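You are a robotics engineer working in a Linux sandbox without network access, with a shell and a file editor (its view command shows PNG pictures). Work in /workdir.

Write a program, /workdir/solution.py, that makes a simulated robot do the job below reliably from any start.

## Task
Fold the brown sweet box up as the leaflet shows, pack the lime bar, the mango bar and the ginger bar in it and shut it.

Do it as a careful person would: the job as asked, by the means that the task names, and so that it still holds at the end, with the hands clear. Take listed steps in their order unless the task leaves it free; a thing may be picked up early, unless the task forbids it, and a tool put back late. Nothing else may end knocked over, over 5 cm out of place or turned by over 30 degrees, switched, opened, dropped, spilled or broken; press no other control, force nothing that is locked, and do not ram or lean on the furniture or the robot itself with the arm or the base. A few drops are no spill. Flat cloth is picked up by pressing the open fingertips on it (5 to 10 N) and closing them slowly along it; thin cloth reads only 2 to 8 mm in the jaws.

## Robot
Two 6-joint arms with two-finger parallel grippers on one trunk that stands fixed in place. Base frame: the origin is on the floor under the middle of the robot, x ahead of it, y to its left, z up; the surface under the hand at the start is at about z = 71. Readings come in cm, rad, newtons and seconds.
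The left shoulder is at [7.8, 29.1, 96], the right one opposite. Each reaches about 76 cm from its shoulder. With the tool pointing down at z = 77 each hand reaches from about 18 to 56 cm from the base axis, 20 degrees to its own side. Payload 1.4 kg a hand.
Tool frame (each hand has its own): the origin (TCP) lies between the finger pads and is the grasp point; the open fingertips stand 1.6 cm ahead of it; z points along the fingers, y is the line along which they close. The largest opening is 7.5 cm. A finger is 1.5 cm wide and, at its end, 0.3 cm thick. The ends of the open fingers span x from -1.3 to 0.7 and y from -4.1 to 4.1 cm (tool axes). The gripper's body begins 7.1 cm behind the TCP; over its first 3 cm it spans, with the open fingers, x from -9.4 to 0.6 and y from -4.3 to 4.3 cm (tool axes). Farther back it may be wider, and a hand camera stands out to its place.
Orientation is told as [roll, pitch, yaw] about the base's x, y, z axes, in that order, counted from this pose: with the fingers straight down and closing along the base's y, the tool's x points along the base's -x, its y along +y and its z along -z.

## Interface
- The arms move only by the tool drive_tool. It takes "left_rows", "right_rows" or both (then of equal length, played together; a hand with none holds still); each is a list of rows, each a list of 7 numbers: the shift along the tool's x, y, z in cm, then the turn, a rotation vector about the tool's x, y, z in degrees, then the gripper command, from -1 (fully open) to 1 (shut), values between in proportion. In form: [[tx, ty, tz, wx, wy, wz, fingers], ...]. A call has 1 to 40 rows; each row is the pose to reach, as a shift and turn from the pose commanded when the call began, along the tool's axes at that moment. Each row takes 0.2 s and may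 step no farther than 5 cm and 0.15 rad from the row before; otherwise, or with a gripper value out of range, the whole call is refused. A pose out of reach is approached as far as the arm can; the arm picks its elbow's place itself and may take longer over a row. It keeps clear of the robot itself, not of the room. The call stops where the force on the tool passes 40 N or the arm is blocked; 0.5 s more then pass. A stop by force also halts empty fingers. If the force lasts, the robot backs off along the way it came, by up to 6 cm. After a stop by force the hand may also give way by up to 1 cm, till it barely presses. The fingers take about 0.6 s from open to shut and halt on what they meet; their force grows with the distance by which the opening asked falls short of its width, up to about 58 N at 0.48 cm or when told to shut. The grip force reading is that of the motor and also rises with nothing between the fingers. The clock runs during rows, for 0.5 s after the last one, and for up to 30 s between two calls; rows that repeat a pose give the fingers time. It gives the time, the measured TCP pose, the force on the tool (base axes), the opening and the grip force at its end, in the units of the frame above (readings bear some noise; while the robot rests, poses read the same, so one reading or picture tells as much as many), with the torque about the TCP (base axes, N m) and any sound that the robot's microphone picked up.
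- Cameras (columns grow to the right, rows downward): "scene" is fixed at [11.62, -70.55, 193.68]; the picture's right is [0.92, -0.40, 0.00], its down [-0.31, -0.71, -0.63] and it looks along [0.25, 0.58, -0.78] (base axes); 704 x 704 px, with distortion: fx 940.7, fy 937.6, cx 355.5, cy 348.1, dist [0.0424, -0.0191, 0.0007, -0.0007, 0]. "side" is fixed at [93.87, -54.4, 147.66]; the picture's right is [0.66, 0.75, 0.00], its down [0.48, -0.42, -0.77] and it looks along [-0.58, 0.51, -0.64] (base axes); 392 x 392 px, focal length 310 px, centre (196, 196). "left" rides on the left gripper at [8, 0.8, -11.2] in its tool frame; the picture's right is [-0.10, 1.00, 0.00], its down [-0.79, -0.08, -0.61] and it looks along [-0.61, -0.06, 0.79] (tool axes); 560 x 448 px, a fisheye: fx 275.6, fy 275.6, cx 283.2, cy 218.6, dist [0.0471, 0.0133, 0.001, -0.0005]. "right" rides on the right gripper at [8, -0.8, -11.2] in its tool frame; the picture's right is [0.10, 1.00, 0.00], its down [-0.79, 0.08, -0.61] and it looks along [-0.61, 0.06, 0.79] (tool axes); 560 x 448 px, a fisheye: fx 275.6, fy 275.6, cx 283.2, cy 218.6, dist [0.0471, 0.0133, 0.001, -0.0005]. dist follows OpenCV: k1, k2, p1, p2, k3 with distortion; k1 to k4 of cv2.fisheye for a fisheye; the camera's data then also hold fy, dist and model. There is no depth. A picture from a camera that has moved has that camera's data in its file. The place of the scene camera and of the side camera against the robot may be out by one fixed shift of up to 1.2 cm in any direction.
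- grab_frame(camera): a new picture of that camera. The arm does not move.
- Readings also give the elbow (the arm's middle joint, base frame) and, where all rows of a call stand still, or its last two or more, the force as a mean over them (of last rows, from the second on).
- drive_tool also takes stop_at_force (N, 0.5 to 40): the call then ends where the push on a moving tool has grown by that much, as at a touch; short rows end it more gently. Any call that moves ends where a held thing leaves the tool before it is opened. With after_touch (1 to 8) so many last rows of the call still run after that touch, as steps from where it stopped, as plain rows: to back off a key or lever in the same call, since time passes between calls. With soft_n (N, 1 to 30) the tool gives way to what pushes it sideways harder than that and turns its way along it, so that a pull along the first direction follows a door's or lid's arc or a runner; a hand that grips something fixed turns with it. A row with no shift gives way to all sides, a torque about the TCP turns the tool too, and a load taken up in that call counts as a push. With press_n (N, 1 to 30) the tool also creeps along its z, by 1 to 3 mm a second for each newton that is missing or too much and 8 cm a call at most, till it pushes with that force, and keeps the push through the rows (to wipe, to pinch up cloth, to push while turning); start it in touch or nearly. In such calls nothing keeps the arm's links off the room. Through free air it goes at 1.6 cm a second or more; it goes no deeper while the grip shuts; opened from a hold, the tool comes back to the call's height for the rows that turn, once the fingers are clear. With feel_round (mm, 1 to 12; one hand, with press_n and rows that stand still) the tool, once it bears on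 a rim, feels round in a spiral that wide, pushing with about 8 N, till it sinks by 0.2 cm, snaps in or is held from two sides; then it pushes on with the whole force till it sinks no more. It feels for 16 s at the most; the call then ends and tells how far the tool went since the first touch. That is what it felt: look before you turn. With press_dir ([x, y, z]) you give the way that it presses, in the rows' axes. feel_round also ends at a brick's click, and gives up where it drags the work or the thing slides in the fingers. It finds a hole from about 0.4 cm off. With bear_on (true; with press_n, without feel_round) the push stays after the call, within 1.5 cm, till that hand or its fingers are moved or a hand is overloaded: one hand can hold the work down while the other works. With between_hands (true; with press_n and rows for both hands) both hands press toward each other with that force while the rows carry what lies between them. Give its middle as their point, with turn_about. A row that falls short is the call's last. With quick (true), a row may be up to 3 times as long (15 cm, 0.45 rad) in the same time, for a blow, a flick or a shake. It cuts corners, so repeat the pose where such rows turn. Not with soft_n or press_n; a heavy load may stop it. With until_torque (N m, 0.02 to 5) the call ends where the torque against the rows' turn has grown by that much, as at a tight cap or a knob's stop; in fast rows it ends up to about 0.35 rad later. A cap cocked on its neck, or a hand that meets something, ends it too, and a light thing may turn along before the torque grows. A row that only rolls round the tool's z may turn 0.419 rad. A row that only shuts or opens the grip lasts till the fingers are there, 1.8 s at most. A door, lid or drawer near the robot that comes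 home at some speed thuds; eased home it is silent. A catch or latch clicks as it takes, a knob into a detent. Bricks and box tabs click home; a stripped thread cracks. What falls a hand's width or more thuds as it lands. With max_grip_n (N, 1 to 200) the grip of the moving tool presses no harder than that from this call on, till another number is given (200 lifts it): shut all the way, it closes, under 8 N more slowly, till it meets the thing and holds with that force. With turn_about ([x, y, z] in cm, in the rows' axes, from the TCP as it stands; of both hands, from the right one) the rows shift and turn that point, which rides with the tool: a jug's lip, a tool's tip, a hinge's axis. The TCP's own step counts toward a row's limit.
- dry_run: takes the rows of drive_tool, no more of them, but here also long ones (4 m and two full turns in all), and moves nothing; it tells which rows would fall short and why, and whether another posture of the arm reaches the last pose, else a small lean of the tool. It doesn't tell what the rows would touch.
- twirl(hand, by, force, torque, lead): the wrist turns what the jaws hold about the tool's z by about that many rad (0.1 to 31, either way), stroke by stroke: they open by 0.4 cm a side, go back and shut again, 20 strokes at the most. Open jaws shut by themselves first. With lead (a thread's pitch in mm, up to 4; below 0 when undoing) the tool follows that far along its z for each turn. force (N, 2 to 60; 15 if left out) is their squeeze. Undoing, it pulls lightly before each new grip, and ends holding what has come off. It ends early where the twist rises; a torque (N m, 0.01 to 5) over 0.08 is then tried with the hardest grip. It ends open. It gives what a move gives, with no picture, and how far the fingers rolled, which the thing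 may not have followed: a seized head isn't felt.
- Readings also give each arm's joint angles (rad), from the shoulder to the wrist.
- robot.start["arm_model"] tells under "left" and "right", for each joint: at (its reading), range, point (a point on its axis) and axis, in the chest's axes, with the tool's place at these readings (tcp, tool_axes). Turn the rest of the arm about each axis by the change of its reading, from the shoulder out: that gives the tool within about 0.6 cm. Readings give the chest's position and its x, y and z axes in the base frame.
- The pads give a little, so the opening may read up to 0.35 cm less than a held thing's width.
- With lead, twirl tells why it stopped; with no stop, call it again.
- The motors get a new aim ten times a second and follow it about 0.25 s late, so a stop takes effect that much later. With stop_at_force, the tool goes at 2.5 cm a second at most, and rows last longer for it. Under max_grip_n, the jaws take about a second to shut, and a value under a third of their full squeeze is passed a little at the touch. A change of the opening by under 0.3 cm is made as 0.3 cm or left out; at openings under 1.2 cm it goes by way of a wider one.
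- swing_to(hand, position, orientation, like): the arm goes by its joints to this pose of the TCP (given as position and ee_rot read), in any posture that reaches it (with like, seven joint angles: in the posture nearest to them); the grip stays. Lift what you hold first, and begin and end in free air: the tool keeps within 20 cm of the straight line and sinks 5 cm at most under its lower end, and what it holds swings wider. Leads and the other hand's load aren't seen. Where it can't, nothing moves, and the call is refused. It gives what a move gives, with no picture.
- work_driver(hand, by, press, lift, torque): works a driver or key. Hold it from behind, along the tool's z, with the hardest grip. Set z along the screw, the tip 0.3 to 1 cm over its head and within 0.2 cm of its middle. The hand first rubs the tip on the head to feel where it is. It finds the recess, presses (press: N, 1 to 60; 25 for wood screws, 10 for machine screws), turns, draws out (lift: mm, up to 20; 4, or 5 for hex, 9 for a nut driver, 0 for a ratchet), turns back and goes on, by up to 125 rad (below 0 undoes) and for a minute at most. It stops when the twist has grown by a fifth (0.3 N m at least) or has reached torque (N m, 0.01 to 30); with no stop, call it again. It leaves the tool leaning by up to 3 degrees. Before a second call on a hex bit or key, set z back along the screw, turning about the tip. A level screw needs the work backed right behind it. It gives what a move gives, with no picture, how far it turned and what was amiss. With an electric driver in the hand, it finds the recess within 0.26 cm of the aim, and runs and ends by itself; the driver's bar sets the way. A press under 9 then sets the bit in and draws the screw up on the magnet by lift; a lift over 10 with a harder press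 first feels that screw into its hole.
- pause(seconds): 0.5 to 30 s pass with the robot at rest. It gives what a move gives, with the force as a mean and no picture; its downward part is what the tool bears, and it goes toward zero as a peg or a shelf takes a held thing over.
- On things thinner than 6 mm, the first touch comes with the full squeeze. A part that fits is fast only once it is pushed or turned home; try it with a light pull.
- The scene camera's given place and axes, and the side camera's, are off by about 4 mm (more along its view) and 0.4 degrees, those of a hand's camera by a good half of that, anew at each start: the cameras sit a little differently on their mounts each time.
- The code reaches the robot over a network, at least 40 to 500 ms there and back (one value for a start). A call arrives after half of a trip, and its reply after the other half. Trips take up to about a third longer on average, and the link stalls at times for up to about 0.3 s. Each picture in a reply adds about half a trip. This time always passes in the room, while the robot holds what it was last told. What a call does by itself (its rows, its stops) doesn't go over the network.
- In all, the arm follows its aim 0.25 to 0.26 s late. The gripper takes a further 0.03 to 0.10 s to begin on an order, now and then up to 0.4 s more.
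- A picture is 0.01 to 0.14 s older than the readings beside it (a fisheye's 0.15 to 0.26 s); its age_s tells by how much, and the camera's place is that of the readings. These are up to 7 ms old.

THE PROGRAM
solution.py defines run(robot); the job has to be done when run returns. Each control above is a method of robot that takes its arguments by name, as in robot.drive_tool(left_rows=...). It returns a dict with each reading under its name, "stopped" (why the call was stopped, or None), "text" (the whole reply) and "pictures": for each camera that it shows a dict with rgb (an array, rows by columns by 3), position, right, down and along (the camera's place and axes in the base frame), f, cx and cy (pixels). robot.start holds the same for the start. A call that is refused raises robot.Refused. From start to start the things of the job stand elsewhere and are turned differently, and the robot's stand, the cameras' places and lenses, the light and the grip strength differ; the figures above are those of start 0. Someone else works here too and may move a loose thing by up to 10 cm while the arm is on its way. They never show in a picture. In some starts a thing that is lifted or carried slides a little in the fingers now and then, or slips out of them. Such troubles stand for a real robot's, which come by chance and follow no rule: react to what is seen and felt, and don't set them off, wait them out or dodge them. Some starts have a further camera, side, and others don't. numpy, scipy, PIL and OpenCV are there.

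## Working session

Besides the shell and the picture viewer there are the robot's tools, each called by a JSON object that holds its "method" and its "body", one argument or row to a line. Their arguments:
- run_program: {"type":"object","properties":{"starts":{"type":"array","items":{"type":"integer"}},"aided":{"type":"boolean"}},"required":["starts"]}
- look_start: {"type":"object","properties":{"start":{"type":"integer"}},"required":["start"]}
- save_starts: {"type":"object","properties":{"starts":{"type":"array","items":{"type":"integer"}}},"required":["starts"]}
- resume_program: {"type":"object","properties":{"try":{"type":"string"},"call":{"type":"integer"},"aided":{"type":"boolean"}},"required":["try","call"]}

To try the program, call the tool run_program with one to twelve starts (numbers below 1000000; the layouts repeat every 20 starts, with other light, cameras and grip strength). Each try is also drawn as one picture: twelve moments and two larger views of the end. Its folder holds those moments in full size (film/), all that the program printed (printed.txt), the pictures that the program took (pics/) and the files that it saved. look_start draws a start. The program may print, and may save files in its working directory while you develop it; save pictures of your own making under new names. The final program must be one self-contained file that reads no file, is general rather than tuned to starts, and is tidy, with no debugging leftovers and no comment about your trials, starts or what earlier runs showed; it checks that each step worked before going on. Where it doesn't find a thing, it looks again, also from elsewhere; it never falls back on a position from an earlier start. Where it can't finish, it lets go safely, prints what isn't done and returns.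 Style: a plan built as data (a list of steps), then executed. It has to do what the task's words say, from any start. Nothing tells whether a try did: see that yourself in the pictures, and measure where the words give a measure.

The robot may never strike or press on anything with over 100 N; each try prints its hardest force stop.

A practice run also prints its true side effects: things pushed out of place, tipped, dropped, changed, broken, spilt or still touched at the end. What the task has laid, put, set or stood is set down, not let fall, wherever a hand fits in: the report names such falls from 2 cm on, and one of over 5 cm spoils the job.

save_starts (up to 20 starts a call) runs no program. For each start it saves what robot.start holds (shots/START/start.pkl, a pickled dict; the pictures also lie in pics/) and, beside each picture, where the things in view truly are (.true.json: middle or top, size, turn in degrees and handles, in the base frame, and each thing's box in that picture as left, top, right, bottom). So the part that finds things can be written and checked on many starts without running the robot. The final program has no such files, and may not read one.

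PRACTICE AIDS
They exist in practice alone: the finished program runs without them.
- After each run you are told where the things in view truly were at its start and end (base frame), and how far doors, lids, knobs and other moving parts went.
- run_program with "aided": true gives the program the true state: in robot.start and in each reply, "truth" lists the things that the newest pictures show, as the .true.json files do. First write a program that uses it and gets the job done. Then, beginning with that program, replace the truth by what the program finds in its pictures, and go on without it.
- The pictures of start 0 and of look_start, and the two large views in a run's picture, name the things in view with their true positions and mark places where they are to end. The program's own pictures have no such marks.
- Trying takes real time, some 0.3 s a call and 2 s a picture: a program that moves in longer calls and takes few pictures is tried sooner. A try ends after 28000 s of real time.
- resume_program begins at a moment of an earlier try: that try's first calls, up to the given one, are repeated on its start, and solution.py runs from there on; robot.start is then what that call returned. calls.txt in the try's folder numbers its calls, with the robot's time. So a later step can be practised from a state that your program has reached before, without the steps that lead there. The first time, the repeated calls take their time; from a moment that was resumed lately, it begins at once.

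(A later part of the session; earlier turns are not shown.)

```bash
cd /workdir && cat src/f_rig.py src/h_pliers.py
```

```text
# ---------------------------------------------------------------- moving and looking

class Rig:
    """Moves the hands in true coordinates and keeps the filter up to date."""

    def __init__(self, robot):
        self.robot = robot
        self.arms = {hand: Arm(robot.start, hand) for hand in HANDS}
        self.world = World(self.arms)
        self.heard, self.holds = '', {}

    def take(self, reply):
        for arm in self.arms.values():
            arm.read(reply)
        return reply

    def wait(self, seconds):
        self.take(self.robot.pause(seconds=seconds))

    def picture(self, hand):
        return self.take(self.robot.grab_frame(camera=hand))['pictures'][hand]

    def here(self, hand):
        arm = self.arms[hand]
        return Way(*arm.aimed()[1:], arm.gap)

    def track(self, arm, ways, speed, spin):
        """The joint commands, openings, expected readings and loads, row by row."""
        true, tip, R = arm.aimed()
        last, rows = (arm.aim + arm.load / STIFFNESS, arm.gap, arm.aim, arm.load), []
        for way in ways:
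            count = int(np.linalg.norm(way.tip - tip) / 3) + 1 if way.straight else 1
            spun, gap, load = log_rot(way.R @ R.T), last[1], last[3]
            for s in np.arange(1, count + 1) / count:
                part = Way(tip + s * (way.tip - tip), exp_rot(s * spun) @ R, 0, way.force)
                part.at = part.tip + way.at - way.tip
                true, aim, wanted, miss = arm.plan(part, true if way.straight else arm.seed(way.tip))
                if miss > 0.5:
                    raise Failed(f'the {arm.name} hand cannot reach {np.round(part.tip)}')
                wanted = load + s * (wanted - load)
                goal = (aim + wanted / STIFFNESS, gap + s * (way.gap - gap), aim, wanted)
                rows += self.between(arm, last, goal, speed, spin)
                last = goal
            tip, R = way.tip, way.R
        aim = arm.aim
        for k, row in enumerate(rows):
            arm.drag, aim = np.clip(arm.drag + (row[2] - aim) / np.radians(0.3), -1, 1), row[2]
            rows[k] = (row[0] + arm.drag * FRICTION - SAG, *row[1:])
        return rows

    @staticmethod
    def between(arm, a, b, speed, spin):
        poses = [arm.chain(a[0] + s * (b[0] - a[0]))[:2] for s in np.linspace(0, 1, 7)]
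        steps = [max(np.linalg.norm(p[0] - o[0]) / speed, np.linalg.norm(log_rot(p[1] @ o[1].T)) / spin)
                 for o, p in zip(poses, poses[1:])]
        count = int(6 * max(steps)) + 1
        return [tuple(u + (v - u) * s for u, v in zip(a, b)) for s in np.arange(1, count + 1) / count]

    def move(self, hand, ways, speed=3.0, spin=0.11, rest=1, **options):
        """Takes a hand along the ways. Tells whether it got through them."""
        arm = self.arms[hand]
        rows = self.track(arm, ways, speed, spin)
        rows += rows[-1:] * rest
        for first in range(0, len(rows), 40):
            tip0, R0 = arm.chain(arm.command)[:2]
            sent = []
            for command, gap, _, _ in rows[first:first + 40]:
                tip, R = arm.chain(command)[:2]
                shift = (tip - TIP * R[:, 2] - tip0 + TIP * R0[:, 2]) @ R0
                grip = np.clip(1 - 2 * gap / OPEN, -1, 1)
                sent.append([float(v) for v in (*shift, *np.degrees(log_rot(R0.T @ R)), grip)])
            reply = self.take(self.robot.drive_tool(**{hand + '_rows': sent}, **options))
            self.heard += reply['text']
            arm.command, arm.gap, arm.aim, arm.load = rows[first:first + 40][-1]
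            if reply['stopped'] or any('out of reach' in key for key in reply):
                arm.command, arm.aim, arm.load, arm.adrift = arm.q.copy(), arm.q.copy(), np.zeros(6), True
                return False
        return True

    def travel(self, hand, way):
        """Takes a hand to a pose over the top of the box."""
        arm, here = self.arms[hand], self.here(hand)
        clear = max(self.world.top(), self.world.origin[2] + 2.6) + 1.5
        near = np.linalg.norm((way.tip - here.tip)[:2]) < 2 and np.linalg.norm(log_rot(way.R @ here.R.T)) < 0.2
        if near and not arm.adrift:
            self.move(hand, [way])
            return
        for height in clear + np.arange(0, 13, 3):
            up, over = (w.moved(EZ * max(0, height - w.tip[2]), force=(0, 0, 0)) for w in (here, way))
            a, b = arm.plan(up, arm.aimed()[0])[0], arm.plan(over, arm.seed(over.tip))[0]
            poses = [arm.chain(a + s * (b - a))[:2] for s in np.linspace(0, 1, 12)]
            if min((HAND_POINTS @ R.T + tip)[:, 2].min() for tip, R in poses) + arm.errors[18] > clear - 1.2:
                break
        over.straight = False
        self.move(hand, [up, over, way], rest=1 + 2 * arm.adrift)
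        for _ in range(3):
            if not arm.adrift and np.abs(arm.q - arm.aim).max() < 0.04:
                break
            arm.command, arm.aim, arm.adrift = arm.command + arm.q - arm.aim, arm.q.copy(), False
            self.move(hand, [way])

    def park(self, hand):
        """Takes a hand out of the other's way."""
        arm = self.arms[hand]
        azimuth = 25 * np.sign(arm.points[0, 1])
        tip = np.r_[arm.points[0, :2] + 24 * np.array([cos(azimuth), sin(azimuth)]), 96]
        self.travel(hand, Way(tip, leaning(azimuth, 0, 0), OPEN))

    def choose(self, hand, options, what, coming=None):
        """The best of several (ways to check, bonus, result) that the arm can reach, clear of the other's ways."""
        arm, now, balls = self.arms[hand], self.here(hand).R, self.arms[OTHER[hand]].room(coming)
        best = (-np.inf, None)
        for ways, bonus, result in sorted(options, key=lambda option: -option[1]):
            bonus -= 0.02 * np.linalg.norm(log_rot(ways[0].R @ now.T))
            if 0.15 + bonus > best[0]:
                room = arm.margin(ways, balls)
                if room > 0.02 and min(room, 0.15) + bonus > best[0]:
                    best = (min(room, 0.15) + bonus, result)
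        if best[1] is None:
            raise Failed(f'the {hand} hand cannot reach {what}')
        return best[1]

    def insist(self, hand, way, direction, most):
        """Pushes harder along a direction till the fingertips have got to their place. Gives the way with that push."""
        arm = self.arms[hand]
        for _ in range(3):
            short = (way.tip - arm.pose()[0]) @ direction
            J = direction @ arm.jacobian(arm.q)[:3]
            push = np.clip(way.force @ direction + short / (0.01 * J @ (J / STIFFNESS)), 0, most)
            if short < 0.12 or push < way.force @ direction + 0.2:
                break
            way = way.moved(force=way.force + (push - way.force @ direction) * direction)
            self.move(hand, [way], speed=0.5)
        return way

    def lift_off(self, hand, height=5.0):
        """Takes the push off a hand where it has got to, so that it drags nothing along, and draws it back."""
        here = Way(*self.arms[hand].pose(), self.arms[hand].gap)
        self.move(hand, [here.moved(0.3 * EZ)], speed=1.5, rest=0)
        self.move(hand, [here.moved(0.3 * EZ - height * here.R[:, 2])], speed=2.0)

    def look(self, hand):
        for _ in range(4):
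            before = self.arms[hand].q
            self.wait(0.5)
            if np.abs(self.arms[hand].q - before).max() < 0.004:
                break
        return self.world.update(hand, self.picture(hand))

    def survey(self, hand):
        """Looks for the box from above, from one place after another."""
        arm = self.arms[hand]
        for x, y, height, roll in ((0, 3, 17, 0), (-4, -6, 20, 35), (-4, 10, 20, -35), (-8, 2, 24, 0)):
            middle = self.world.origin + (x, y, 0)
            azimuth = heading(middle - arm.points[0])
            reach = min(np.linalg.norm((middle - arm.points[0])[:2]) - 6, 44)
            tip = np.r_[arm.points[0, :2] + reach * np.array([cos(azimuth), sin(azimuth)]), middle[2] + height]
            tip[2] = max(tip[2], self.world.top() + 3)
            self.travel(hand, Way(tip, leaning(azimuth, 0, roll), OPEN))
            if self.look(hand):
                return
        raise Failed('the box is not to be seen')

    def approach(self, hand, plan, done=lambda: False):
        """Goes to the first way of a plan and looks, till the plan stays the same. Gives it, or None if the job is done."""
        ways = plan()
        for _ in range(5):
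            first = ways[0][0]
            self.travel(hand, first)
            if not self.look(hand):
                self.survey(hand)
                first = self.here(hand)
            if done():
                return None
            ways = plan()
            if np.linalg.norm(ways[0][0].tip - first.tip) < 2 and np.linalg.norm(log_rot(ways[0][0].R @ first.R.T)) < 0.15:
                return ways
        raise Failed('the box does not stay where it is seen')

    def achieve(self, hand, plan, act, done, what, tries=4):
        """Repeats an action, planned anew from a fresh look each time, till a look shows that it has worked."""
        for _ in range(tries):
            ways = self.approach(hand, plan, done)
            if ways is None:
                return
            act(*ways)
            if self.look(hand) and done():
                return
        raise Failed(what)


# ---------------------------------------------------------------- folding a flap with one hand

CREASE_STIFFNESS = 0.066
PAD_STIFFNESS = 57


def springs_to(fold):
    """The angle at which a crease comes to rest after it was held at this one."""
    return max(0.0, 0.63 * fold - 7)


def fold_for(rest):
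    return (rest + 7) / 0.63


class Pliers:
    """One fingertip pins the panel that lies on the table while the other finger folds its flap up and over.

    Points are (u, z) across the crease: u runs from the crease out along the flat flap.
    """

    STEEP = 30

    def __init__(self, world, panel, along, flip, wide):
        i = BLANK.index[panel]
        self.length, self.width, span, middle = FLAPS[panel]
        self.panel, self.out, self.start = panel, world.axes @ BLANK.out[i], max(0.0, world.angle(panel))
        self.origin = world.at(*(BLANK.pivot[i] + (middle + along * span) * BLANK.axis[i]))
        self.flip, self.wide, self.low = flip, wide, self.start < self.STEEP
        self.away = max(0, self.out @ unit((self.origin - world.arms['left'].points[0]) * (1, 1, 0)))
        self.edge = self.face(self.start, 1)[-1, 0]
        back = self.length + 0.5 if wide else 0.35 if self.low else np.interp(self.start, (35, 55), (1.8, 0.8))
        self.pin = np.array([-min(OPEN - 0.6 - self.edge, back), HALF_CARD])
        self.level = np.degrees(np.interp(self.start, (3, 10), (-0.26, -0.15)) / (self.edge - self.pin[0]))

    def vector(self, u, z):
        return u * self.out + z * EZ

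    def face(self, angle, side):
        """Points on the flap's outer (1) or inner (-1) face."""
        radius = np.linspace(0, self.length, 60)[:, None]
        return radius * (cos(angle), sin(angle)) + side * HALF_CARD * np.array([sin(angle), -cos(angle)])

    def resists(self, angle):
        """The force with which the edge springs back."""
        return CREASE_STIFFNESS * self.width * np.clip(angle - self.start, 0, 0.37 * angle + 7) / self.length

    def way(self, tilt, gap, press=0.0, inward=0.0, lift=0.0, slide=0.0, squeeze=0.0):
        closing = self.vector(cos(tilt), sin(tilt))
        inward -= self.away * np.clip(tilt / 20, 0, 1) * (inward + 0.15)
        pin = self.origin + self.vector(*(self.pin + (slide, lift + 0.15 * abs(sin(tilt)))))
        R = frame(self.vector(sin(tilt), -cos(tilt)), self.flip * closing)
        return Way(pin + (0.15 + gap / 2) * closing, R, max(0.0, gap - squeeze), -press * self.vector(inward, 1), pin)

    def follow(self, arm):
        """Takes the pin to be where it has got to. Gives the tool's tilt."""
        tip, R = arm.pose()
        closing = self.flip * R[:, 1]
        shift = tip - (0.15 + arm.opening / 2) * closing - self.origin
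        self.pin[0] = shift @ self.out
        self.origin = self.origin + (shift - self.pin[0] * self.out) * (1, 1, 0)
        return np.degrees(np.arcsin(closing[2]))

    def down(self):
        gap = min(self.edge - self.pin[0] + (0.7 if self.low else 0.9), OPEN)
        over = self.length * sin(min(self.start + 10, 90)) + 1.5
        ways = [self.way(self.level, gap, lift=lift) for lift in (over, 0.8, -0.3)]
        return ways + [self.way(self.level, gap, 12), self.way(self.level, gap, 25 if self.start < 40 else 17, 0.1)]

    def roll(self, arm, tilt, gap):
        """The flap's edge sticks to the pad and rises as the tool rolls."""
        return self.way(tilt, arm.opening, np.interp(tilt, (15, 33), (25, 21)), 0.2).moved(gap=gap)

    def pinch(self, arm):
        """The closing pad drives the flap upright; then the pin slides up to it."""
        gaps = np.linspace(min(self.edge - self.pin[0], arm.opening), 0.8 - self.pin[0], 8)
        ways = [self.way(self.level, gap, 20, 0.3, squeeze=0.6) for gap in gaps]
        return ways + [self.way(self.level, 0.3, 7, slide=-0.35 - self.pin[0], squeeze=1)]

    def twist(self, most_tilt):
        return [self.way(tilt, 0.3, 8, squeeze=1) for tilt in np.linspace(0, most_tilt, 12)]

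    def overfold(self, start, goal, most_tilt):
        """Presses an upright flap down toward the pin."""
        ways = []
        for angle in np.linspace(start, goal, int(abs(goal - start) / 3) + 2):
            outer, inner = self.face(angle, 1) - self.pin, self.face(angle, -1) - self.pin
            tilt = max(self.level, min(1.2 * (angle - max(self.start, 60)), heading(outer[34]), most_tilt))
            closing, up = (cos(tilt), sin(tilt)), (-sin(tilt), cos(tilt))
            if ways and (inner @ closing).min() < 0.25:
                break
            gap = (outer[outer @ up > -0.1] @ closing).max(initial=0) - 0.15
            ways.append(self.way(tilt, gap, np.interp(angle, (70, 110), (17, 21)), 0.25))
        return ways

    def release(self, arm):
        tilt = self.follow(arm)
        if self.wide:
            return [self.way(tilt, arm.opening + 0.6, 18), self.way(tilt / 2, OPEN, 14), self.way(0, OPEN, 10)]
        return [self.way(tilt, min(self.length + 1.6, OPEN), 10)]


def plan_pliers(rig, panel, goal):
    """The pliers for the most effective stroke that the left arm can reach, and their greatest tilt."""
    def best(tilts, wide):
        options = []
        for tilt in tilts:
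            for along in (0, -1, 1):
                for flip in (1, -1):
                    pliers = Pliers(rig.world, panel, along, flip, wide)
                    checks = [pliers.way(-2, 7, 23), pliers.way(tilt, 4.2, 21, 0.2) if pliers.low else pliers.way(tilt, 3, 16)]
                    options.append((checks, 0.012 * tilt - 0.025 * abs(along), (pliers, tilt)))
        return rig.choose('left', options, 'the ' + panel)

    if rig.world.angle(panel) < Pliers.STEEP:
        return best((40, 37, 34, 31, 28, 25, 22), False)
    pliers, tilt = best((62, 56, 51, 46, 41, 37, 33, 29, 25, 20), False)
    return best((31, 27, 24, 20), True) if pliers.start > 50 and (tilt < 45 or goal > 148) and 86 + tilt < goal - 3 else (pliers, tilt)


def grip_edge(rig, pliers):
    """Closes on a low flap's edge, which slides the pin into the crease. Tells whether the edge resists."""
    arm = rig.arms['left']
    pliers.level -= np.clip(pliers.follow(arm) - pliers.level, -1.5, 1.5)
    width, wanted = pliers.edge - 0.2, np.interp(pliers.start, (3, 13), (16, 22))
    for _ in range(4):
        if arm.gap < width + 0.1:
            rig.move('left', [pliers.roll(arm, pliers.level, width + 0.15)], rest=0)
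        rig.move('left', [pliers.roll(arm, pliers.level, width - wanted / PAD_STIFFNESS)])
        pliers.follow(arm)
        tell(rig, 'left', pliers.panel, width)  # DEV
        if arm.grip > 0.72 * wanted:
            break
        if pliers.start > 22 and arm.grip < 6 and arm.opening < pliers.edge - 0.5:
            return False
        width = arm.gap + (arm.grip / PAD_STIFFNESS if arm.grip > 1 else -0.05)
    return True


def pry(rig, pliers, goal, most_tilt):
    """Raises a flap that is gripped by its edge while the grip lasts. Tells whether that went smoothly, and how far."""
    arm, risen = rig.arms['left'], 0
    most = min(goal - pliers.start, most_tilt - pliers.level)
    while risen < most and arm.grip * (0.4 + sin(pliers.start)) > pliers.resists(pliers.start + risen + 5):
        steps = np.linspace(risen, min(risen + 6, most), 5)[1:]
        if not rig.move('left', [pliers.roll(arm, pliers.level + step, arm.gap) for step in steps], rest=0):
            return False, pliers.start + risen
        risen = steps[-1]
    return True, pliers.start + risen


def stroke(rig, pliers, goal, most_tilt):
    """Folds a flap as far toward the goal as one stroke can, holds it and lets it go. Gives about how far that was."""
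    arm, down = rig.arms['left'], pliers.down()
    rig.move('left', down[:2], max_grip_n=35)
    going, reached = rig.move('left', down[2:], speed=0.8), pliers.start
    if going and pliers.wide:
        going, reached = rig.move('left', pliers.overfold(pliers.start, goal - 12, most_tilt), spin=0.055), goal
        for angle in (goal - 5, goal):
            tell(rig, 'left', pliers.panel)  # DEV
            pliers.follow(arm)
            going = going and rig.move('left', pliers.overfold(angle, angle, most_tilt)[:1], spin=0.055, rest=3)
    elif going and pliers.low and grip_edge(rig, pliers):
        going, reached = pry(rig, pliers, goal, most_tilt)
    elif going:
        going = rig.move('left', pliers.pinch(arm), speed=1.0, rest=4)
        tell(rig, 'left', pliers.panel)  # DEV
        pliers.follow(arm)
        reached = np.clip(goal, 86, 86 + most_tilt)
        going = going and rig.move('left', pliers.twist(reached - 86), spin=0.07)
    if going:
        tell(rig, 'left', pliers.panel, reached)  # DEV
        rig.wait(4)
    rig.move('left', pliers.release(arm) if going else [rig.here('left').moved(gap=OPEN)], speed=1.5)
    rig.lift_off('left', pliers.length + 1.5)
    return reached


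def fold_flap(rig, panel, rest, most, place):
    """Folds a raised flap, stroke by stroke and by `most` at the most, till it stays at the angle `rest`."""
    world, goal, more, reached = rig.world, min(fold_for(rest + 2), most), 0, 0
    for _ in range(12):
        drag_box(rig, *place)
        if not rig.approach('left', lambda: [plan_pliers(rig, panel, goal + more)[0].down()], lambda: world.beyond(panel, rest - 2)):
            return
        if reached >= goal - 1:
            more += np.clip(goal - fold_for(world.angle(panel)), 0, 8)
        pliers, most_tilt = plan_pliers(rig, panel, goal + more)
        reached = stroke(rig, pliers, goal + more, most_tilt)
        world.stir()
        world.expect(panel, springs_to(reached), 20)
    raise Failed(f'the {panel} does not stay folded')
```

```bash
cd /workdir && cat src/j_slide.py src/k_ears.py src/l_front.py dev/x2.py
```

```text
# ---------------------------------------------------------------- sliding the box

def drag_box(rig, x, y, slack=2.5):
    """Presses the shut fingers on the base and drags the box to a place, unless it is near enough."""
    world, arm = rig.world, rig.arms['left']
    if world.origin[0] > x - 1.5 and np.linalg.norm((x, y) - world.origin[:2]) < slack:
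        return

    def plan():
        point = world.at(np.clip(44 - world.origin[0], -3, 3), 0, HALF_CARD)
        way = Way(point, leaning(heading(point - arm.points[0]), 0, 0), 0)
        return [[way.moved(8 * EZ), way.moved(EZ), way.moved(-0.3 * EZ), way.moved(force=-10 * EZ)]]

    for _ in range(5):
        ways, = rig.approach('left', plan)
        shift = np.r_[(x, y) - world.origin[:2], 0]
        if np.linalg.norm(shift) < 1.3:
            return
        rig.move('left', ways[1:2], max_grip_n=10)
        rig.move('left', ways[2:], speed=0.8)
        before, pull = arm.pose()[0], 2.0
        for _ in range(4):
            rig.move('left', [ways[-1].moved(shift, force=pull * unit(shift) - 10 * EZ)], speed=0.7)
            short = (before + shift - arm.pose()[0]) @ unit(shift)
            if short < 0.4:
                break
            pull += min(1.5 * short, 2)
        world.x[:2] += (arm.pose()[0] - before)[:2]
        rig.lift_off('left')
        world.stir(1.2, 3)
    raise Failed('the blank does not come along')


def slide_box(rig, x, y, yaw):
    """Takes the box by its near side and slides it to where both hands reach it."""
    world = rig.world

    def plan():
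        options = []
        point, out, normal = world.spot('left side', 1.8)
        for flip in (1, -1):
            grasp = Way(point, frame(-out, flip * normal), 0)
            carry = []
            for s in np.linspace(0, 1, 6):
                Q = turn(EZ, s * (yaw - world.yaw))
                middle = world.origin + s * np.array([x - world.origin[0], y - world.origin[1], 0])
                carry.append(Way(middle + Q @ (point - world.origin) + 0.25 * EZ, Q @ grasp.R, 0))
            options.append(([grasp, carry[-1]], 0, [grasp.moved(5 * out, 3.5), grasp.moved(gap=3.5), grasp] + carry))
        return [rig.choose('left', options, 'the near side')]

    for _ in range(4):
        ways, = rig.approach('left', plan)
        if np.hypot(x - world.origin[0], y - world.origin[1]) < 1.2 and abs(yaw - world.yaw) < 4:
            return
        rig.move('left', ways[:2], speed=1.5, max_grip_n=18)
        rig.move('left', ways[2:3], rest=7)
        rig.move('left', ways[3:] + [ways[-1].moved(-0.25 * EZ)], speed=1.0, spin=0.06)
        rig.move('left', [ways[-1].moved(-0.25 * EZ, 3.5)], rest=3)
        rig.move('left', [ways[-1].moved(-5 * ways[-1].R[:, 2], 3.5)], speed=1.5)
        world.x[[0, 1, 3]] = x, y, np.radians(yaw)
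        world.stir(1, 4)
    raise Failed('the box does not come along')


# ---------------------------------------------------------------- pushing with one hand while the other holds

FINGERS = np.array([(x, y, -h) for h in np.arange(0, 8.1, 0.5) for x in (0.6, -0.8 - h) for y in (-0.3 - 0.23 * h, 0.3 + 0.23 * h)])


def hold_down(rig, hand, y, azimuth, tilt, roll, force):
    """Presses the shut fingers on the middle line of the base, tilted toward an azimuth of the box, and leaves them there."""
    world = rig.world

    def plan():
        point, rims, options = world.at(0, y, HALF_CARD), world.rims(), []
        for more_azimuth in (0, -8, 8, -16, 16, -24, 24):
            for more_tilt in (0, -5, -10):
                R = leaning(world.yaw + azimuth + more_azimuth, tilt + more_tilt, roll)
                way = Way(point - min(FINGERS[:4] @ R.T, key=lambda corner: corner[2]), R, 0, at=point)
                ways = [way.moved(7 * EZ), way.moved(EZ), way.moved(-0.3 * EZ), way.moved(force=-force / 2 * EZ),
                        way.moved(force=-force * EZ)]
                if way.clearance(rims) > 0.6:
                    options.append((ways[::4], -0.002 * abs(more_azimuth) - 0.006 * abs(more_tilt), ways))
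        return [rig.choose(hand, options, 'the base')]

    ways, = rig.approach(hand, plan)
    rig.move(hand, ways[:2], max_grip_n=10)
    if not rig.move(hand, ways[2:], speed=0.8):
        raise Failed(f'the {hand} hand cannot hold the box down')
    rig.holds[hand] = ways[-1]
    where(rig, hand, 'hold')  # DEV


def plan_ear(rig, hand, ear, goal):
    """Ways that bring the shut fingers down behind an ear, push it round and let it go."""
    world, start, side = rig.world, rig.world.angle(ear), ear.split()[0] + ' side'
    radius, top = (4.6 if 'front' in ear else 3.9), world.origin[2] + 4.6
    toward = heading(world.spot(ear, 0)[0] - rig.arms[hand].points[0])
    rims = world.rims([ear])

    def pushing(R, angle, force=0.0):
        point, _, normal = world.spot(ear, radius, changed={ear: angle})
        tip = np.r_[point[:2], world.origin[2] + np.interp(angle, (0, 90, goal), (1.8, 3.3, 1.3))]
        fingers = tip + FINGERS @ R.T
        height = top + 6 * sin(max(angle, 0)) * cos(world.angle(side))
        reach = ((fingers[fingers[:, 2] < height] - point) @ normal).max() + HALF_CARD
        flat = unit(normal * (1, 1, 0))
        return Way(tip - reach * flat / (flat @ normal), R, 0, force * flat, point), reach

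    options = []
    for tilt in (0, 12, 22, 32):
        for roll in range(-105, 106, 15):
            R = leaning(toward, tilt, roll)
            ways, reaches = zip(*(pushing(R, angle) for angle in np.linspace(start - 14, goal, 5)))
            if min(way.clearance(rims) for way in ways) > 0.3:
                options.append((ways, -0.03 * reaches[-1] - 0.03 * np.mean(reaches) - 0.002 * tilt, R))
    R = rig.choose(hand, options, 'the ' + ear)
    first = pushing(R, start - 14)[0]
    push = [pushing(R, angle, np.interp(angle, (start, goal), (0.2, 0.6)))[0] for angle in np.arange(goal, start - 10, -10)[::-1]]
    back = [pushing(R, angle)[0] for angle in np.linspace(goal - 10, springs_to(goal) - 22, 6)]
    return [first.moved(6 * EZ), first], push, back + [back[-1].moved(6 * EZ)]


def fold_ear(rig, hand, ear):
    world, side, goals = rig.world, ear.split()[0] + ' side', [148]

    def act(down, push, back):
        rig.move(hand, down, speed=1.5, max_grip_n=10)
        rig.move(hand, push, speed=1.0)
        last = rig.insist(hand, push[-1], unit(push[-1].force), 3)
        print('     force', last.force)  # DEV
        peek(rig, hand, ear)  # DEV
        rig.wait(4)
        rig.move(hand, back, speed=1.2)
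        world.stir()
        world.expect(ear, springs_to(goals[-1]), 20)
        world.expect(side, world.angle(side) - 1, 4)
        goals.append(goals[-1] + 4)

    rig.achieve(hand, lambda: plan_ear(rig, hand, ear, goals[-1]), act, lambda: world.beyond(ear, 79), f'the {ear} does not stay folded')


def let_go(rig, hand):
    rig.lift_off(hand, 9)
    rig.park(hand)


# ---------------------------------------------------------------- the front wall

def brace(rig, hand, push):
    """Lets the hand that holds the box down lean against a push along the box's y."""
    way = rig.holds[hand]
    rig.move(hand, [way.moved(force=way.force - push * rig.world.axes[:, 1])], speed=1.0)


def facing(world, flip, y, z, tilt, gap=0.0, push=0.0, press=0.0, x=0.0):
    """Fingers that lean toward the lid, the nearer one with its tip at (x, y, z) of the box."""
    closing = world.axes @ (0, cos(tilt), sin(tilt))
    R = frame(world.axes @ (0, sin(tilt), -cos(tilt)), flip * closing)
    return Way(world.at(x, y, z) + gap / 2 * closing, R, gap, world.axes @ (0, push, -press))


def swinging(world, flip, tilt, middle, angle, radius, inward=0.0, onward=0.0):
    """Shut fingers at an angle round a crease of the front, pushing toward it and round it."""
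    return facing(world, flip, middle[0] - radius * cos(angle), middle[1] + radius * sin(angle), tilt, 0,
                  inward * cos(angle) + onward * sin(angle), inward * sin(angle) - onward * cos(angle))


def plan_front(rig, strokes, what, tilts=(45, 40, 35)):
    options = [([way for ways in strokes(flip, tilt) for way in ways][::2], -0.004 * abs(tilt - tilts[0]), strokes(flip, tilt))
               for flip in (1, -1) for tilt in tilts]
    return rig.choose('right', options, what)


def watched(rig, ways, **options):  # DEV
    for way in ways:  # DEV
        rig.move('right', [way], **options); where(rig, 'right'); peek(rig, 'right', 'front wall', 'wall top', 'inner wall')  # DEV


def crease_inner_wall(rig):
    """Pushes the raised inner wall right over, while the front wall, not yet creased, stays down."""
    world = rig.world

    def strokes(flip, tilt):
        def round_crease(*step):
            return swinging(world, flip, tilt, (-12.55, 0.4), *step)

        start = world.angle('inner wall')
        arc = [(30, 3.2, 0, 0.5), (55, 3.0, 0, 1.5), (80, 2.9, 0.3, 2), (105, 2.9, 0.3, 2), (130, 2.9, 0.3, 2), (150, 2.9, 0.3, 2)]
        push = [round_crease(*step) for step in arc if step[0] > start - 8]
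        _, y, _ = world.local(world.spot('inner wall', 5.0)[0])
        low = 1.0 if start < 45 else 2.5
        down = [facing(world, flip, min(y, -13) - 1.5, z, tilt) for z in (8, low)]
        under = [facing(world, flip, -15.6, low, tilt)] * int(start < 45)
        return down, under + push, [round_crease(angle, 3) for angle in (125, 95, 65)] + [facing(world, flip, -17, 9, tilt)]

    def act(down, push, back):
        brace(rig, 'left', 2)
        rig.move('right', down, speed=1.5, max_grip_n=10)
        watched(rig, push, speed=0.8)
        rig.wait(4)
        rig.move('right', back, speed=1.2)
        world.stir(0.5)
        world.expect('inner wall', 85, 15)

    rig.achieve('right', lambda: plan_front(rig, strokes, 'the inner wall'), act, lambda: world.beyond('inner wall', 72),
                'the inner wall does not stay folded', 2)


def crease_front_wall(rig):
    """Takes the upright inner wall by its faces and lifts it till the front wall's crease gives."""
    world = rig.world

    def strokes(flip, tilt):
        def holding(angle, gap, up=0.0):
            lean = tilt - 0.15 * angle
            y, z = -7.15 - 5.4 * cos(angle) - 2.2 * sin(lean), 5.4 * sin(angle) + 2.2 * cos(lean)
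            return facing(world, flip, y - gap / 2 * cos(lean), z - gap / 2 * sin(lean), lean, gap, up * sin(angle), -up * cos(angle), -2.5)

        start = world.angle('front wall')
        around = holding(start, 4.0)
        over = around.moved(-6 * around.R[:, 2])
        return [over, around], [holding(angle, 0, np.interp(angle, (start, 20), (0, 3))) for angle in np.linspace(start, 36, 6)]

    def act(down, lift):
        brace(rig, 'left', 0)
        rig.move('right', down, speed=1.5, max_grip_n=20)
        rig.move('right', lift[:1], rest=6)
        watched(rig, lift, speed=0.6)
        rig.insist('right', lift[-1], unit(lift[-1].force), 8)
        where(rig, 'right'); peek(rig, 'right', 'front wall', 'wall top', 'inner wall')  # DEV
        rig.wait(4)
        rig.move('right', lift[3:4], speed=0.8)
        rig.move('right', [Way(*rig.arms['right'].pose(), 4.5)], rest=3)
        rig.lift_off('right', 6.5)
        world.stir(0.5)
        world.expect('front wall', 18, 10)
        world.expect('inner wall', 65, 12)

    rig.achieve('right', lambda: plan_front(rig, strokes, 'the inner wall', (0, 5, 10)), act, lambda: world.beyond('front wall', 11),
                'the front wall does not come up', 2)


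def raise_front(rig):
    """Pushes the shut fingers under the corner of the creased front wall and swings it upright."""
    world = rig.world

    def strokes(flip, tilt):
        start = world.angle('front wall')
        arc = [(8, 5.6, 0.5, 0), (15, 5.0, 1.5, 1), (30, 4.8, 1.5, 2), (50, 4.4, 0.5, 2.5), (70, 4.0, 0, 2.5), (86, 3.8, 0, 2.5)]
        push = [swinging(world, flip, tilt, (-7.45, 0), *step) for step in arc if step[0] > start - 22]
        low = world.local(push[0].tip)[2]
        outer = min(world.local(world.spot('inner wall', out)[0])[1] for out in (0, 5))
        down = [facing(world, flip, outer - 1.5, z, tilt) for z in (8, low)]
        return down, push, [facing(world, flip, y, z, tilt) for y, z in ((-9.5, 3), (-13, 3), (-15, 10))]

    def act(down, push, back):
        brace(rig, 'left', 2.5)
        rig.move('right', down, speed=1.5, max_grip_n=10)
        watched(rig, push, speed=0.8)
        rig.wait(4)
        rig.move('right', back, speed=1.2)
        world.stir(0.5)
        world.expect('front wall', 46, 12)
        world.expect('inner wall', world.angle('inner wall'), 8)

    rig.achieve('right', lambda: plan_front(rig, strokes, 'the front wall'), act, lambda: world.beyond('front wall', 35),
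                'the front wall does not stay up', 2)


def roll_front(rig):
    """Folds the wall top and the inner wall over the ears and pinches the wall till the tabs click."""
    world = rig.world

    def strokes(flip, tilt):
        def leading(y, z, push=0.0, press=0.0):
            return facing(world, flip, y - 4.3 * cos(tilt), z - 4.3 * sin(tilt), tilt, 4.3, push, press)

        _, y, z = world.local(world.spot('inner wall', 3.4)[0])
        start = min(world.local(world.spot('inner wall', out)[0])[1] for out in (0, 5)) - 1.5
        down = [leading(start, z + 5), leading(start, z)]
        over = [leading(*step) for step in ((y, z, 0.3, 0.3), (-6.6, 6.7, 0.7, 1), (-5.2, 5.9, 1.2, 1.5))]
        shape = [(-8.0, 2.6, 4.2, 35, 1.2, 2), (-7.8, 2.6, 3.5, 22, 1.5, 2.2), (-7.6, 2.6, 2.7, 8, 1.8, 2), (-7.4, 2.3, 2.0, 0, 2, 1.5),
                 (-7.3, 1.9, 1.3, 0, 2, 1)]
        under = [facing(world, flip, y, z, lean, gap, push, press) for y, z, gap, lean, push, press in shape]
        return down, over + under

    down, roll = rig.approach('right', lambda: plan_front(rig, strokes, 'the inner wall'))
    rig.move('right', down, speed=1.5, max_grip_n=30)
    watched(rig, roll + [roll[-1].moved(gap=0)], speed=0.8, spin=0.06, rest=2)
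    rig.wait(3)
    rig.move('right', [roll[-1].moved(gap=3, force=(0, 0, 0))], rest=3)
    peek(rig, 'right')  # DEV
    rig.lift_off('right', 7)
    for panel in ('front wall', 'wall top', 'inner wall'):
        world.expect(panel, 88, 8)
    rig.look('right')
def find(rig):
    rig.world.update('left',rig.robot.start['pictures']['left']); rig.survey('left')
def park(rig,h): rig.park(h)
def survey(rig,h): rig.survey(h)
P=(40.5,17.5)
STEPS=[('find',find),
 ('side',fold_flap,'left side',79,141,(46,17.5,8)),
 ('slide',slide_box,*P,-10),
 ('far',fold_flap,'right side',79,141,P),
 ('iw',fold_flap,'inner wall',27,62,P),
 ('parkl',park,'left'),
 ('surv',survey,'right'),
 ('holdr',hold_down,'right',-2.5,75,36,90,14),
 ('lbe',fold_ear,'left','left back ear'),
 ('rbe',fold_ear,'left','right back ear'),
 ('gor',let_go,'right'),
 ('holdl',hold_down,'left',2.5,-90,33,180,20),
 ('lfe',fold_ear,'right','left front ear'),
 ('rfe',fold_ear,'right','right front ear'),
 ('up',crease_inner_wall),
 ('lift',crease_front_wall),
 ('raise',raise_front),
 ('parkr',park,'right'),
 ('offl',lambda rig: rig.lift_off('left',9)),
 ('drag',drag_box,40,10.5),
 ('holdl2',hold_down,'left',4.2,-90,38,180,14),
 ('roll',roll_front),
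]
def main(rig):
    names=[s[0] for s in STEPS]
    for name,f,*a in STEPS[names.index(FROM) if FROM else 0:]:
        snap(rig,name)
        if name==UNTIL: return
        f(rig,*a)
    snap(rig,'end')
```

```bash
cd /workdir && cat dev/harness.py dev/mk.py dev/mock.py dev/pics.py dev/o.sh dev/guard.py; ls runs/050*
```

```text
# ================= dev harness
import pickle, base64, time, zlib
np.set_printoptions(precision=2, suppress=True, linewidth=170)
class Proxy:
    def __init__(s, robot, n0):
        s.r, s.n, s.log, s.start, s.Refused, s.truth = robot, n0, [], robot.start, robot.Refused, robot.start.get('truth')
    def __getattr__(s, name):
        f = getattr(s.r, name)
        def call(**k):
            r = f(**k); s.n += 1; s.t = r.get('time_s')
            if r.get('truth'): s.truth = r['truth']
            s.log.append((s.n, name, k, {a: b for a, b in r.items() if a not in ('pictures', 'text')}))
            odd = [f'{a}={str(r[a])[:90]}' for a in r if not a.startswith(('left_', 'right_', 'chest')) and a not in ('stopped', 'text', 'time_s', 'truth', 'pictures', 'taken') and 'allow' not in a and 'stop' not in a]
            if r.get('stopped') or odd: print(f'   #{s.n}', r.get('stopped') or '', *odd)
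            return r
        return call
def short(n): return ''.join(w[0] for w in n.split()) if ' ' in n else n
def truth_of(rig): return {t['name'].replace('brown sweet box', '').strip(): t for t in rig.robot.truth or []}
LOOKS = []
_update = World.update
def _upd(self, hand, picture):
    rig = RIG[0]; rob = rig.robot
    LOOKS.append((rob.n, hand, pickle.dumps(self), rob.truth))
    _fit = World.fit; got = []
    def fit(s, h, v): got.append(_fit(s, h, v)); return got[-1]
    World.fit = fit
    try: ok = _update(self, hand, picture)
    finally: World.fit = _fit
    f, moved = got[-1]; T = truth_of(rig); b = T.get(''); out = []
    for n in BLANK.names[1:]:
        a, t = self.angle(n), T.get(n, {}).get('now')
        if abs(a) > 2 or (t and abs(t) > 2):
            if VERBOSE or self.doubt(n) > 3 or (t is not None and abs(t - a) > 2.5) or abs(a - LAST.get(n, 0)) > 3:
                out.append(f"{short(n)} {a:.0f}" + (f"~{self.doubt(n):.0f}" if self.doubt(n) > 2 else '') + (f"/{t:.0f}" if t is not None else ''))
        LAST[n] = a
    e = '' if not b else f" err({self.x[0]-b['centre'][0]:.1f} {self.x[1]-b['centre'][1]:.1f} {self.x[2]-b['centre'][2]:.1f} {self.yaw-b['yaw']:.0f} t{b.get('tilt')})"
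    print(f"  #{rob.n} {hand[0]} {'' if ok else 'NOT SEEN '}{'WIDE ' if moved else ''}{f.share:.2f}/{f.seen:.0f} box {self.x[0]:.1f} {self.x[1]:.1f} {self.yaw:.0f}{e}", *out)
    return ok
World.update = _upd
RIG, LAST, VERBOSE, SNAPS = [None], {}, False, {}
def snap(rig, name):
    r = rig.take(rig.robot.pause(seconds=0.5)); rob = rig.robot; rig.robot = None; rig.heard = ''
    SNAPS[rob.n] = (name, pickle.dumps(rig.__dict__), [r['time_s'], *r['left_position'], *r['right_position']]); rig.robot = rob
    print(f'== {name} @{rob.n} t={r["time_s"]}')
    finish()
FROM = None
def begin(robot):
    global FROM
    r = robot.start
    if r.get('time_s', 0) > 0.1:
        key = np.array([r['time_s'], *r['left_position'], *r['right_position']])
        n, FROM, k, blob = min(STATES, key=lambda s: np.abs(key - s[2]).sum()); print('resumed', FROM, n, 'mismatch', np.abs(key - k).max().round(2))
        rig = Rig.__new__(Rig); rig.__dict__.update(Loader(io.BytesIO(zlib.decompress(base64.b64decode(blob)))).load()); rig.robot = Proxy(robot, n)
        rig.__dict__.setdefault('holds', {})
        for a in rig.arms.values(): a.__dict__.setdefault('adrift', False)
    else: rig = Rig(Proxy(robot, 0))
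    RIG[0] = rig; return rig
import io, sys, types
class Loader(pickle.Unpickler):
    def find_class(s, m, n): return globals()[n] if n in ('Arm', 'World', 'Way', 'Rig') else super().find_class(m, n)
_m = types.ModuleType('boxdev'); sys.modules['boxdev'] = _m
for _c in (Arm, World, Way, Rig): _c.__module__ = 'boxdev'; setattr(_m, _c.__name__, _c)
def finish():
    pickle.dump(dict(log=RIG[0].robot.log, looks=LOOKS, snaps=SNAPS, moves=MOVES), open('dev.pkl', 'wb'))
MOVES = []
_move = Rig.move
def _mv(self, hand, ways, *a, **k):
    arm = self.arms[hand]; q0, c0 = arm.q.copy(), arm.command.copy(); r = _move(self, hand, ways, *a, **k)
    MOVES.append(dict(n=self.robot.n, hand=hand, q0=q0, c0=c0, q=arm.q.copy(), c=arm.command.copy(), aim=arm.aim.copy(), load=arm.load.copy(), g=arm.weight(arm.q), ok=r)); return r
Rig.move = _mv
def where(rig, hand, tag=''):
    tip, R = rig.arms[hand].pose(); w = rig.world; a = rig.arms[hand]
    print(f'    {tag} {hand[0]} tip', w.local(tip), 'z', R[:, 2] @ w.axes, 'dq', np.degrees(a.q - a.aim).round(1), 'gap', a.opening)
def run(robot):
    import contextlib, traceback
    with open('out.txt', 'w', buffering=1) as f, contextlib.redirect_stdout(f):
        rig = begin(robot)
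        try: main(rig)
        except Exception: traceback.print_exc(limit=-3, file=f)
        finally: finish()
def peek(rig, hand, *panels):
    rig.picture(hand); T = truth_of(rig)
    print(f'    #{rig.robot.n} true', {short(n): t['now'] for n, t in T.items() if abs(t.get('now', 0)) > 1.5 and (not panels or n in panels or abs(t['now'] - rig.world.angle(n)) > 4)})
def tell(rig,hand,panel,tag=''):
    rig.picture(hand); T=truth_of(rig); a=rig.arms[hand]; tip,R=a.pose(); w=rig.world; i=BLANK.index[panel]
    out=w.axes@BLANK.out[i]; o=w.at(*BLANK.pivot[i]); c=R[:,1]*np.sign(R[:,1]@out)
    inner,outer=tip-c*a.opening/2-o,tip+c*a.opening/2-o
    r=[l for l in rig.robot.log if hand+'_gripper_force' in l[3]][-1][3]
    print(f"   #{rig.robot.n} {np.round(tag,2) if not isinstance(tag,str) else tag} tilt {np.degrees(np.arcsin(c[2])):.1f} in {inner@out:.2f} gap {a.opening:.2f} G {r[hand+'_gripper_force']} a {T.get(panel,{}).get('now')}")
#!/usr/bin/env python3
"""mk.py exp.py [RUNprefix:stepname ...] ; env LIMIT UNTIL"""
import sys,glob,pickle,base64,zlib,os,py_compile
os.chdir('/workdir')
s=''.join(open(f).read() for f in sorted(glob.glob('src/*.py')))
states=[]
for a in sys.argv[2:]:
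    run,step=a.split(':')
    for f in glob.glob(f'runs/{run}/dev.pkl') or sorted(glob.glob(f'runs/{run}*/dev.pkl')):
        for n,(name,blob,key) in pickle.load(open(f,'rb'))['snaps'].items():
            if name==step: states.append((n,name,key,base64.b64encode(zlib.compress(blob)).decode())); print(f.split('/')[1],n,name)
s+='UNTIL=%r\n'%os.environ.get('UNTIL')
s+=f'STATES={states!r}\n'+open('dev/harness.py').read()+open(sys.argv[1]).read()+'\n'+open('dev/guard.py').read().replace('LIMIT_S',os.environ.get('LIMIT','600'))
open('solution.py','w').write(s); py_compile.compile('solution.py',doraise=True)
# kinematic dry test of planning code (no pictures): returns a rig with the box at a pose
exec(open('/workdir/dev/lib.py').read())
class FakeRobot:
    def __init__(s,st): s.start=load_start(st)
def where(*a): pass
peek=tell=where
def put(rig,h,way):
    arm=rig.arms[h]; true,aim,load,_=arm.plan(way,arm.seed(way.tip)); arm.q=arm.aim=aim; arm.load=load; arm.command=aim+load/STIFFNESS; arm.gap=arm.opening=way.gap
    full=0.01*arm.jacobian(true).T@way.wrench(); z=way.R[:,2]; w=rig.world
    return f"{h[0]} at {w.local(way.tip).round(1)} tilt {np.degrees(np.arccos(-z[2])):.0f} az {heading(z)-w.yaw:.0f} x {heading(way.R[:,0])-w.yaw:.0f} q {np.degrees(true).round()} cap {np.linalg.norm(load)/(np.linalg.norm(full)+1e-9):.2f}"
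def fake(st=1,x=48,y=18,yaw=-6,**ang):
    rig=Rig(FakeRobot(st)); rig.world.x[:4]=x,y,73.15,np.radians(yaw)
    for k,v in ang.items(): rig.world.expect(k.replace('_',' '),v,1)
    for h in HANDS:
        arm=rig.arms[h]; az=25*np.sign(arm.points[0,1]); put(rig,h,Way(np.r_[arm.points[0,:2]+24*np.array([cos(az),sin(az)]),96],leaning(az,0,0),7))
    rig.approach=lambda h,plan,done=lambda:False: None if done() else plan(); rig.look=lambda h: True
    def move(h,ways,*a,**k): rig.said=put(rig,h,ways[-1]); return True
    rig.move=move; rig.wait=lambda s:0
    return rig
def why(rig,hand,ways,coming=None):
    arm=rig.arms[hand]; other=rig.arms[OTHER[hand]].room(coming); q=arm.seed(ways[0].tip); worst={}
    for k,way in enumerate(ways):
        q,aim,load,miss=arm.plan(way,q); c=aim+load/STIFFNESS; room=np.minimum(np.minimum(aim,c)-arm.range[:,0],arm.range[:,1]-np.maximum(aim,c)); b=arm.balls(q,c)
        ap=np.linalg.norm(b[:,None,:3]-other[:,:3],axis=2)-b[:,None,3]-other[:,3]
        for n,v in ((f'J{room.argmin()+1}',room.min()),('miss',0.2-miss),('J4stop',WRIST_STOP-q[3]),('elbow',(min(aim[2],c[2])-0.35)/2),('beam',(b[:10,0]-b[:10,3]).min()/40-0.35),('apart',(ap.min()-1)/25)):
            if v<worst.get(n,(0.12,))[0]: worst[n]=(v,k)
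    return ' '.join(f'{n}={v:.2f}@{k}' for n,(v,k) in worst.items()) or 'ok'
def verbose(n=8):
    def choose(self,hand,options,what,coming=None):
        print('   ',what,' | '.join(why(self,hand,o[0],coming) for o in options[:n])); return CH(self,hand,options,what,coming)
    Rig.choose=choose if n else CH
CH=Rig.choose
def snapped(run,step,st=1):
    d=load_run(run); n,(name,blob,key)=[(n,s) for n,s in d['snaps'].items() if s[0]==step][0]
    r=fake(st); D=unp(blob); D.pop('robot'); r.__dict__.update(D); return r
"""pics.py RUN n,n,n [crop x0,y0,x1,y1] [cols] [scale] [fit]"""
exec(open('/workdir/dev/lib.py').read())
d=load_run(sys.argv[1] if sys.argv[1]!='-' else None); o=dict(a.split('=') for a in sys.argv[3:]); ims=[]; s=float(o.get('s',1)); c=[int(v) for v in o.get('c','0,0,560,448').split(',')]
for n in map(int,sys.argv[2].split(',')):
    p=load_pic(d['pic'][n]); L=[l for l in d['looks'] if l[0]==n]
    if L and o.get('fit'):
        w=unp(L[0][2]); v=w.view(L[0][1],p); f,_=w.fit(L[0][1],v); im=draw(f,s); im[cv2.resize(v.free,im.shape[1::-1])<0.5,2]=110; print(n,round(f.share,2),round(f.seen),f.state()[2].round())
    else: im=cv2.resize(p['rgb'],None,fx=s,fy=s,interpolation=cv2.INTER_CUBIC)
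    if p['rgb'].shape[0]!=448: im=cv2.resize(im,(int(560*s),int(448*s)))
    im=im[int(c[1]*s):int(c[3]*s),int(c[0]*s):int(c[2]*s)].copy(); cv2.putText(im,str(n),(4,18),0,0.6,(255,255,0),2); ims.append(im)
sheet(ims,int(o.get('n',min(3,len(ims)))))
#!/bin/bash
# compact view of a run's prints
sed -E 's/ z \[[^]]*\]//; s/ dq \[[^]]*\]//' /workdir/runs/$1*/out.txt | awk '/ tip /{printf "%s",$0; next}{print}' | tr -s ' ' | tr -d "'" | grep -v '^ *[~^]*$' | cut -c1-${2:-170}
def _guarded(inner, wall=LIMIT_S):
    def run(robot):
        import threading, os, sys, traceback, time
        main = threading.get_ident(); t0 = time.time()
        def stop():
            print('WATCHDOG'); traceback.print_stack(sys._current_frames()[main], file=sys.stdout); sys.stdout.flush(); os._exit(3)
        t = threading.Timer(wall, stop); t.daemon = True; t.start()
        try: inner(robot)
        finally: t.cancel(); print('real s', round(time.time() - t0), 'cpu', round(time.process_time()))
    return run
run = _guarded(run)
calls.txt
dev.pkl
film
film.png
out.txt
pics
printed.txt
solution.py
```

```bash
cd /workdir && dev/o.sh 050 && ls runs/050_start1/pics | head -60 && ls runs/050_start1/film
```

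```text
resumed holdl2 517 mismatch 0.03
== holdl2 @518 t=872.6
 #521 l 0.73/111 box 40.4 11.3 -10 err(-1.7 -0.2 -0.1 1 t0) ls 79/81 lfe 87/87 lbe 83/84 rs 70/72 rfe 90/90 rbe 80/81 fw 49/49 iw 63/64
 hold l tip [0.19 3.81 0.33] gap 0.04== roll @524 t=884.9
 #527 r 0.72/77 box 40.4 11.3 -10 err(-1.7 -0.1 -0.1 1 t0)
 r tip [ 0.33 -10.82 5.72] gap 4.2 #530 true {iw: 69.7, fw: 49.4}
 r tip [ 0.28 -8.23 5.21] gap 4.2 #532 true {iw: 86.7, fw: 64.0}
 r tip [ 0.27 -6.69 4.6 ] gap 4.2 #534 true {wt: 2.4, iw: 91.3, fw: 76.8, rfe: 102.4}
 r tip [ 0.27 -5.86 4.38] gap 4.2 #536 true {wt: 2.4, iw: 90.6, fw: 87.0, rfe: 117.1, rs: 76.4}
 r tip [ 0.32 -5.54 4.51] gap 3.53 #538 true {wt: 3.2, iw: 89.8, fw: 93.3, rfe: 126.3, lfe: 110.6, rs: 80.8}
 r tip [ 0.35 -5.58 4.97] gap 2.81 #540 true {wt: 1.9, iw: 91.5, fw: 93.1, rfe: 126.0, lfe: 111.0, rs: 80.9}
 r tip [ 0.43 -5.73 5.16] gap 2.18 #542 true {wt: 3.4, iw: 90.7, fw: 93.4, rfe: 126.8, lfe: 111.9, rs: 81.9}
 r tip [ 0.42 -6.08 5.25] gap 1.45 #544 true {wt: 4.1, iw: 90.2, fw: 93.3, rfe: 125.0, lfe: 113.0, rs: 82.0}
 r tip [ 0.44 -5.89 5.4 ] gap 0.0 #546 true {wt: 4.4, iw: 90.7, fw: 92.9, rfe: 110.6, lfe: 108.7, rs: 81.4}
 #549 true {iw: 101.0, wt: 4.7, fw: 72.9, rbe: 80.6, rfe: 87.3, lbe: 83.9, lfe: 88.1, rs: 81.4, ls: 81.4}
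 #553 r WIDE 0.78/75 box 35.2 9.2 -11 err(-6.9 -2.3 -0.3 0 t0) rs 70/80 fw 94/54 wt 96~6/1 iw 96~6/80
== end @554 t=924.4
580_left.json
580_left.png
586_right.json
586_right.png
590_right.json
590_right.png
592_right.json
592_right.png
594_right.json
594_right.png
596_right.json
596_right.png
598_right.json
598_right.png
600_right.json
600_right.png
602_right.json
602_right.png
604_right.json
604_right.png
606_right.json
606_right.png
609_right.json
609_right.png
613_right.json
613_right.png
00_723s.png
01_723s.png
02_762s.png
03_762s.png
04_804s.png
05_804s.png
06_850s.png
07_850s.png
08_895s.png
09_895s.png
10_924s.png
11_924s.png
```

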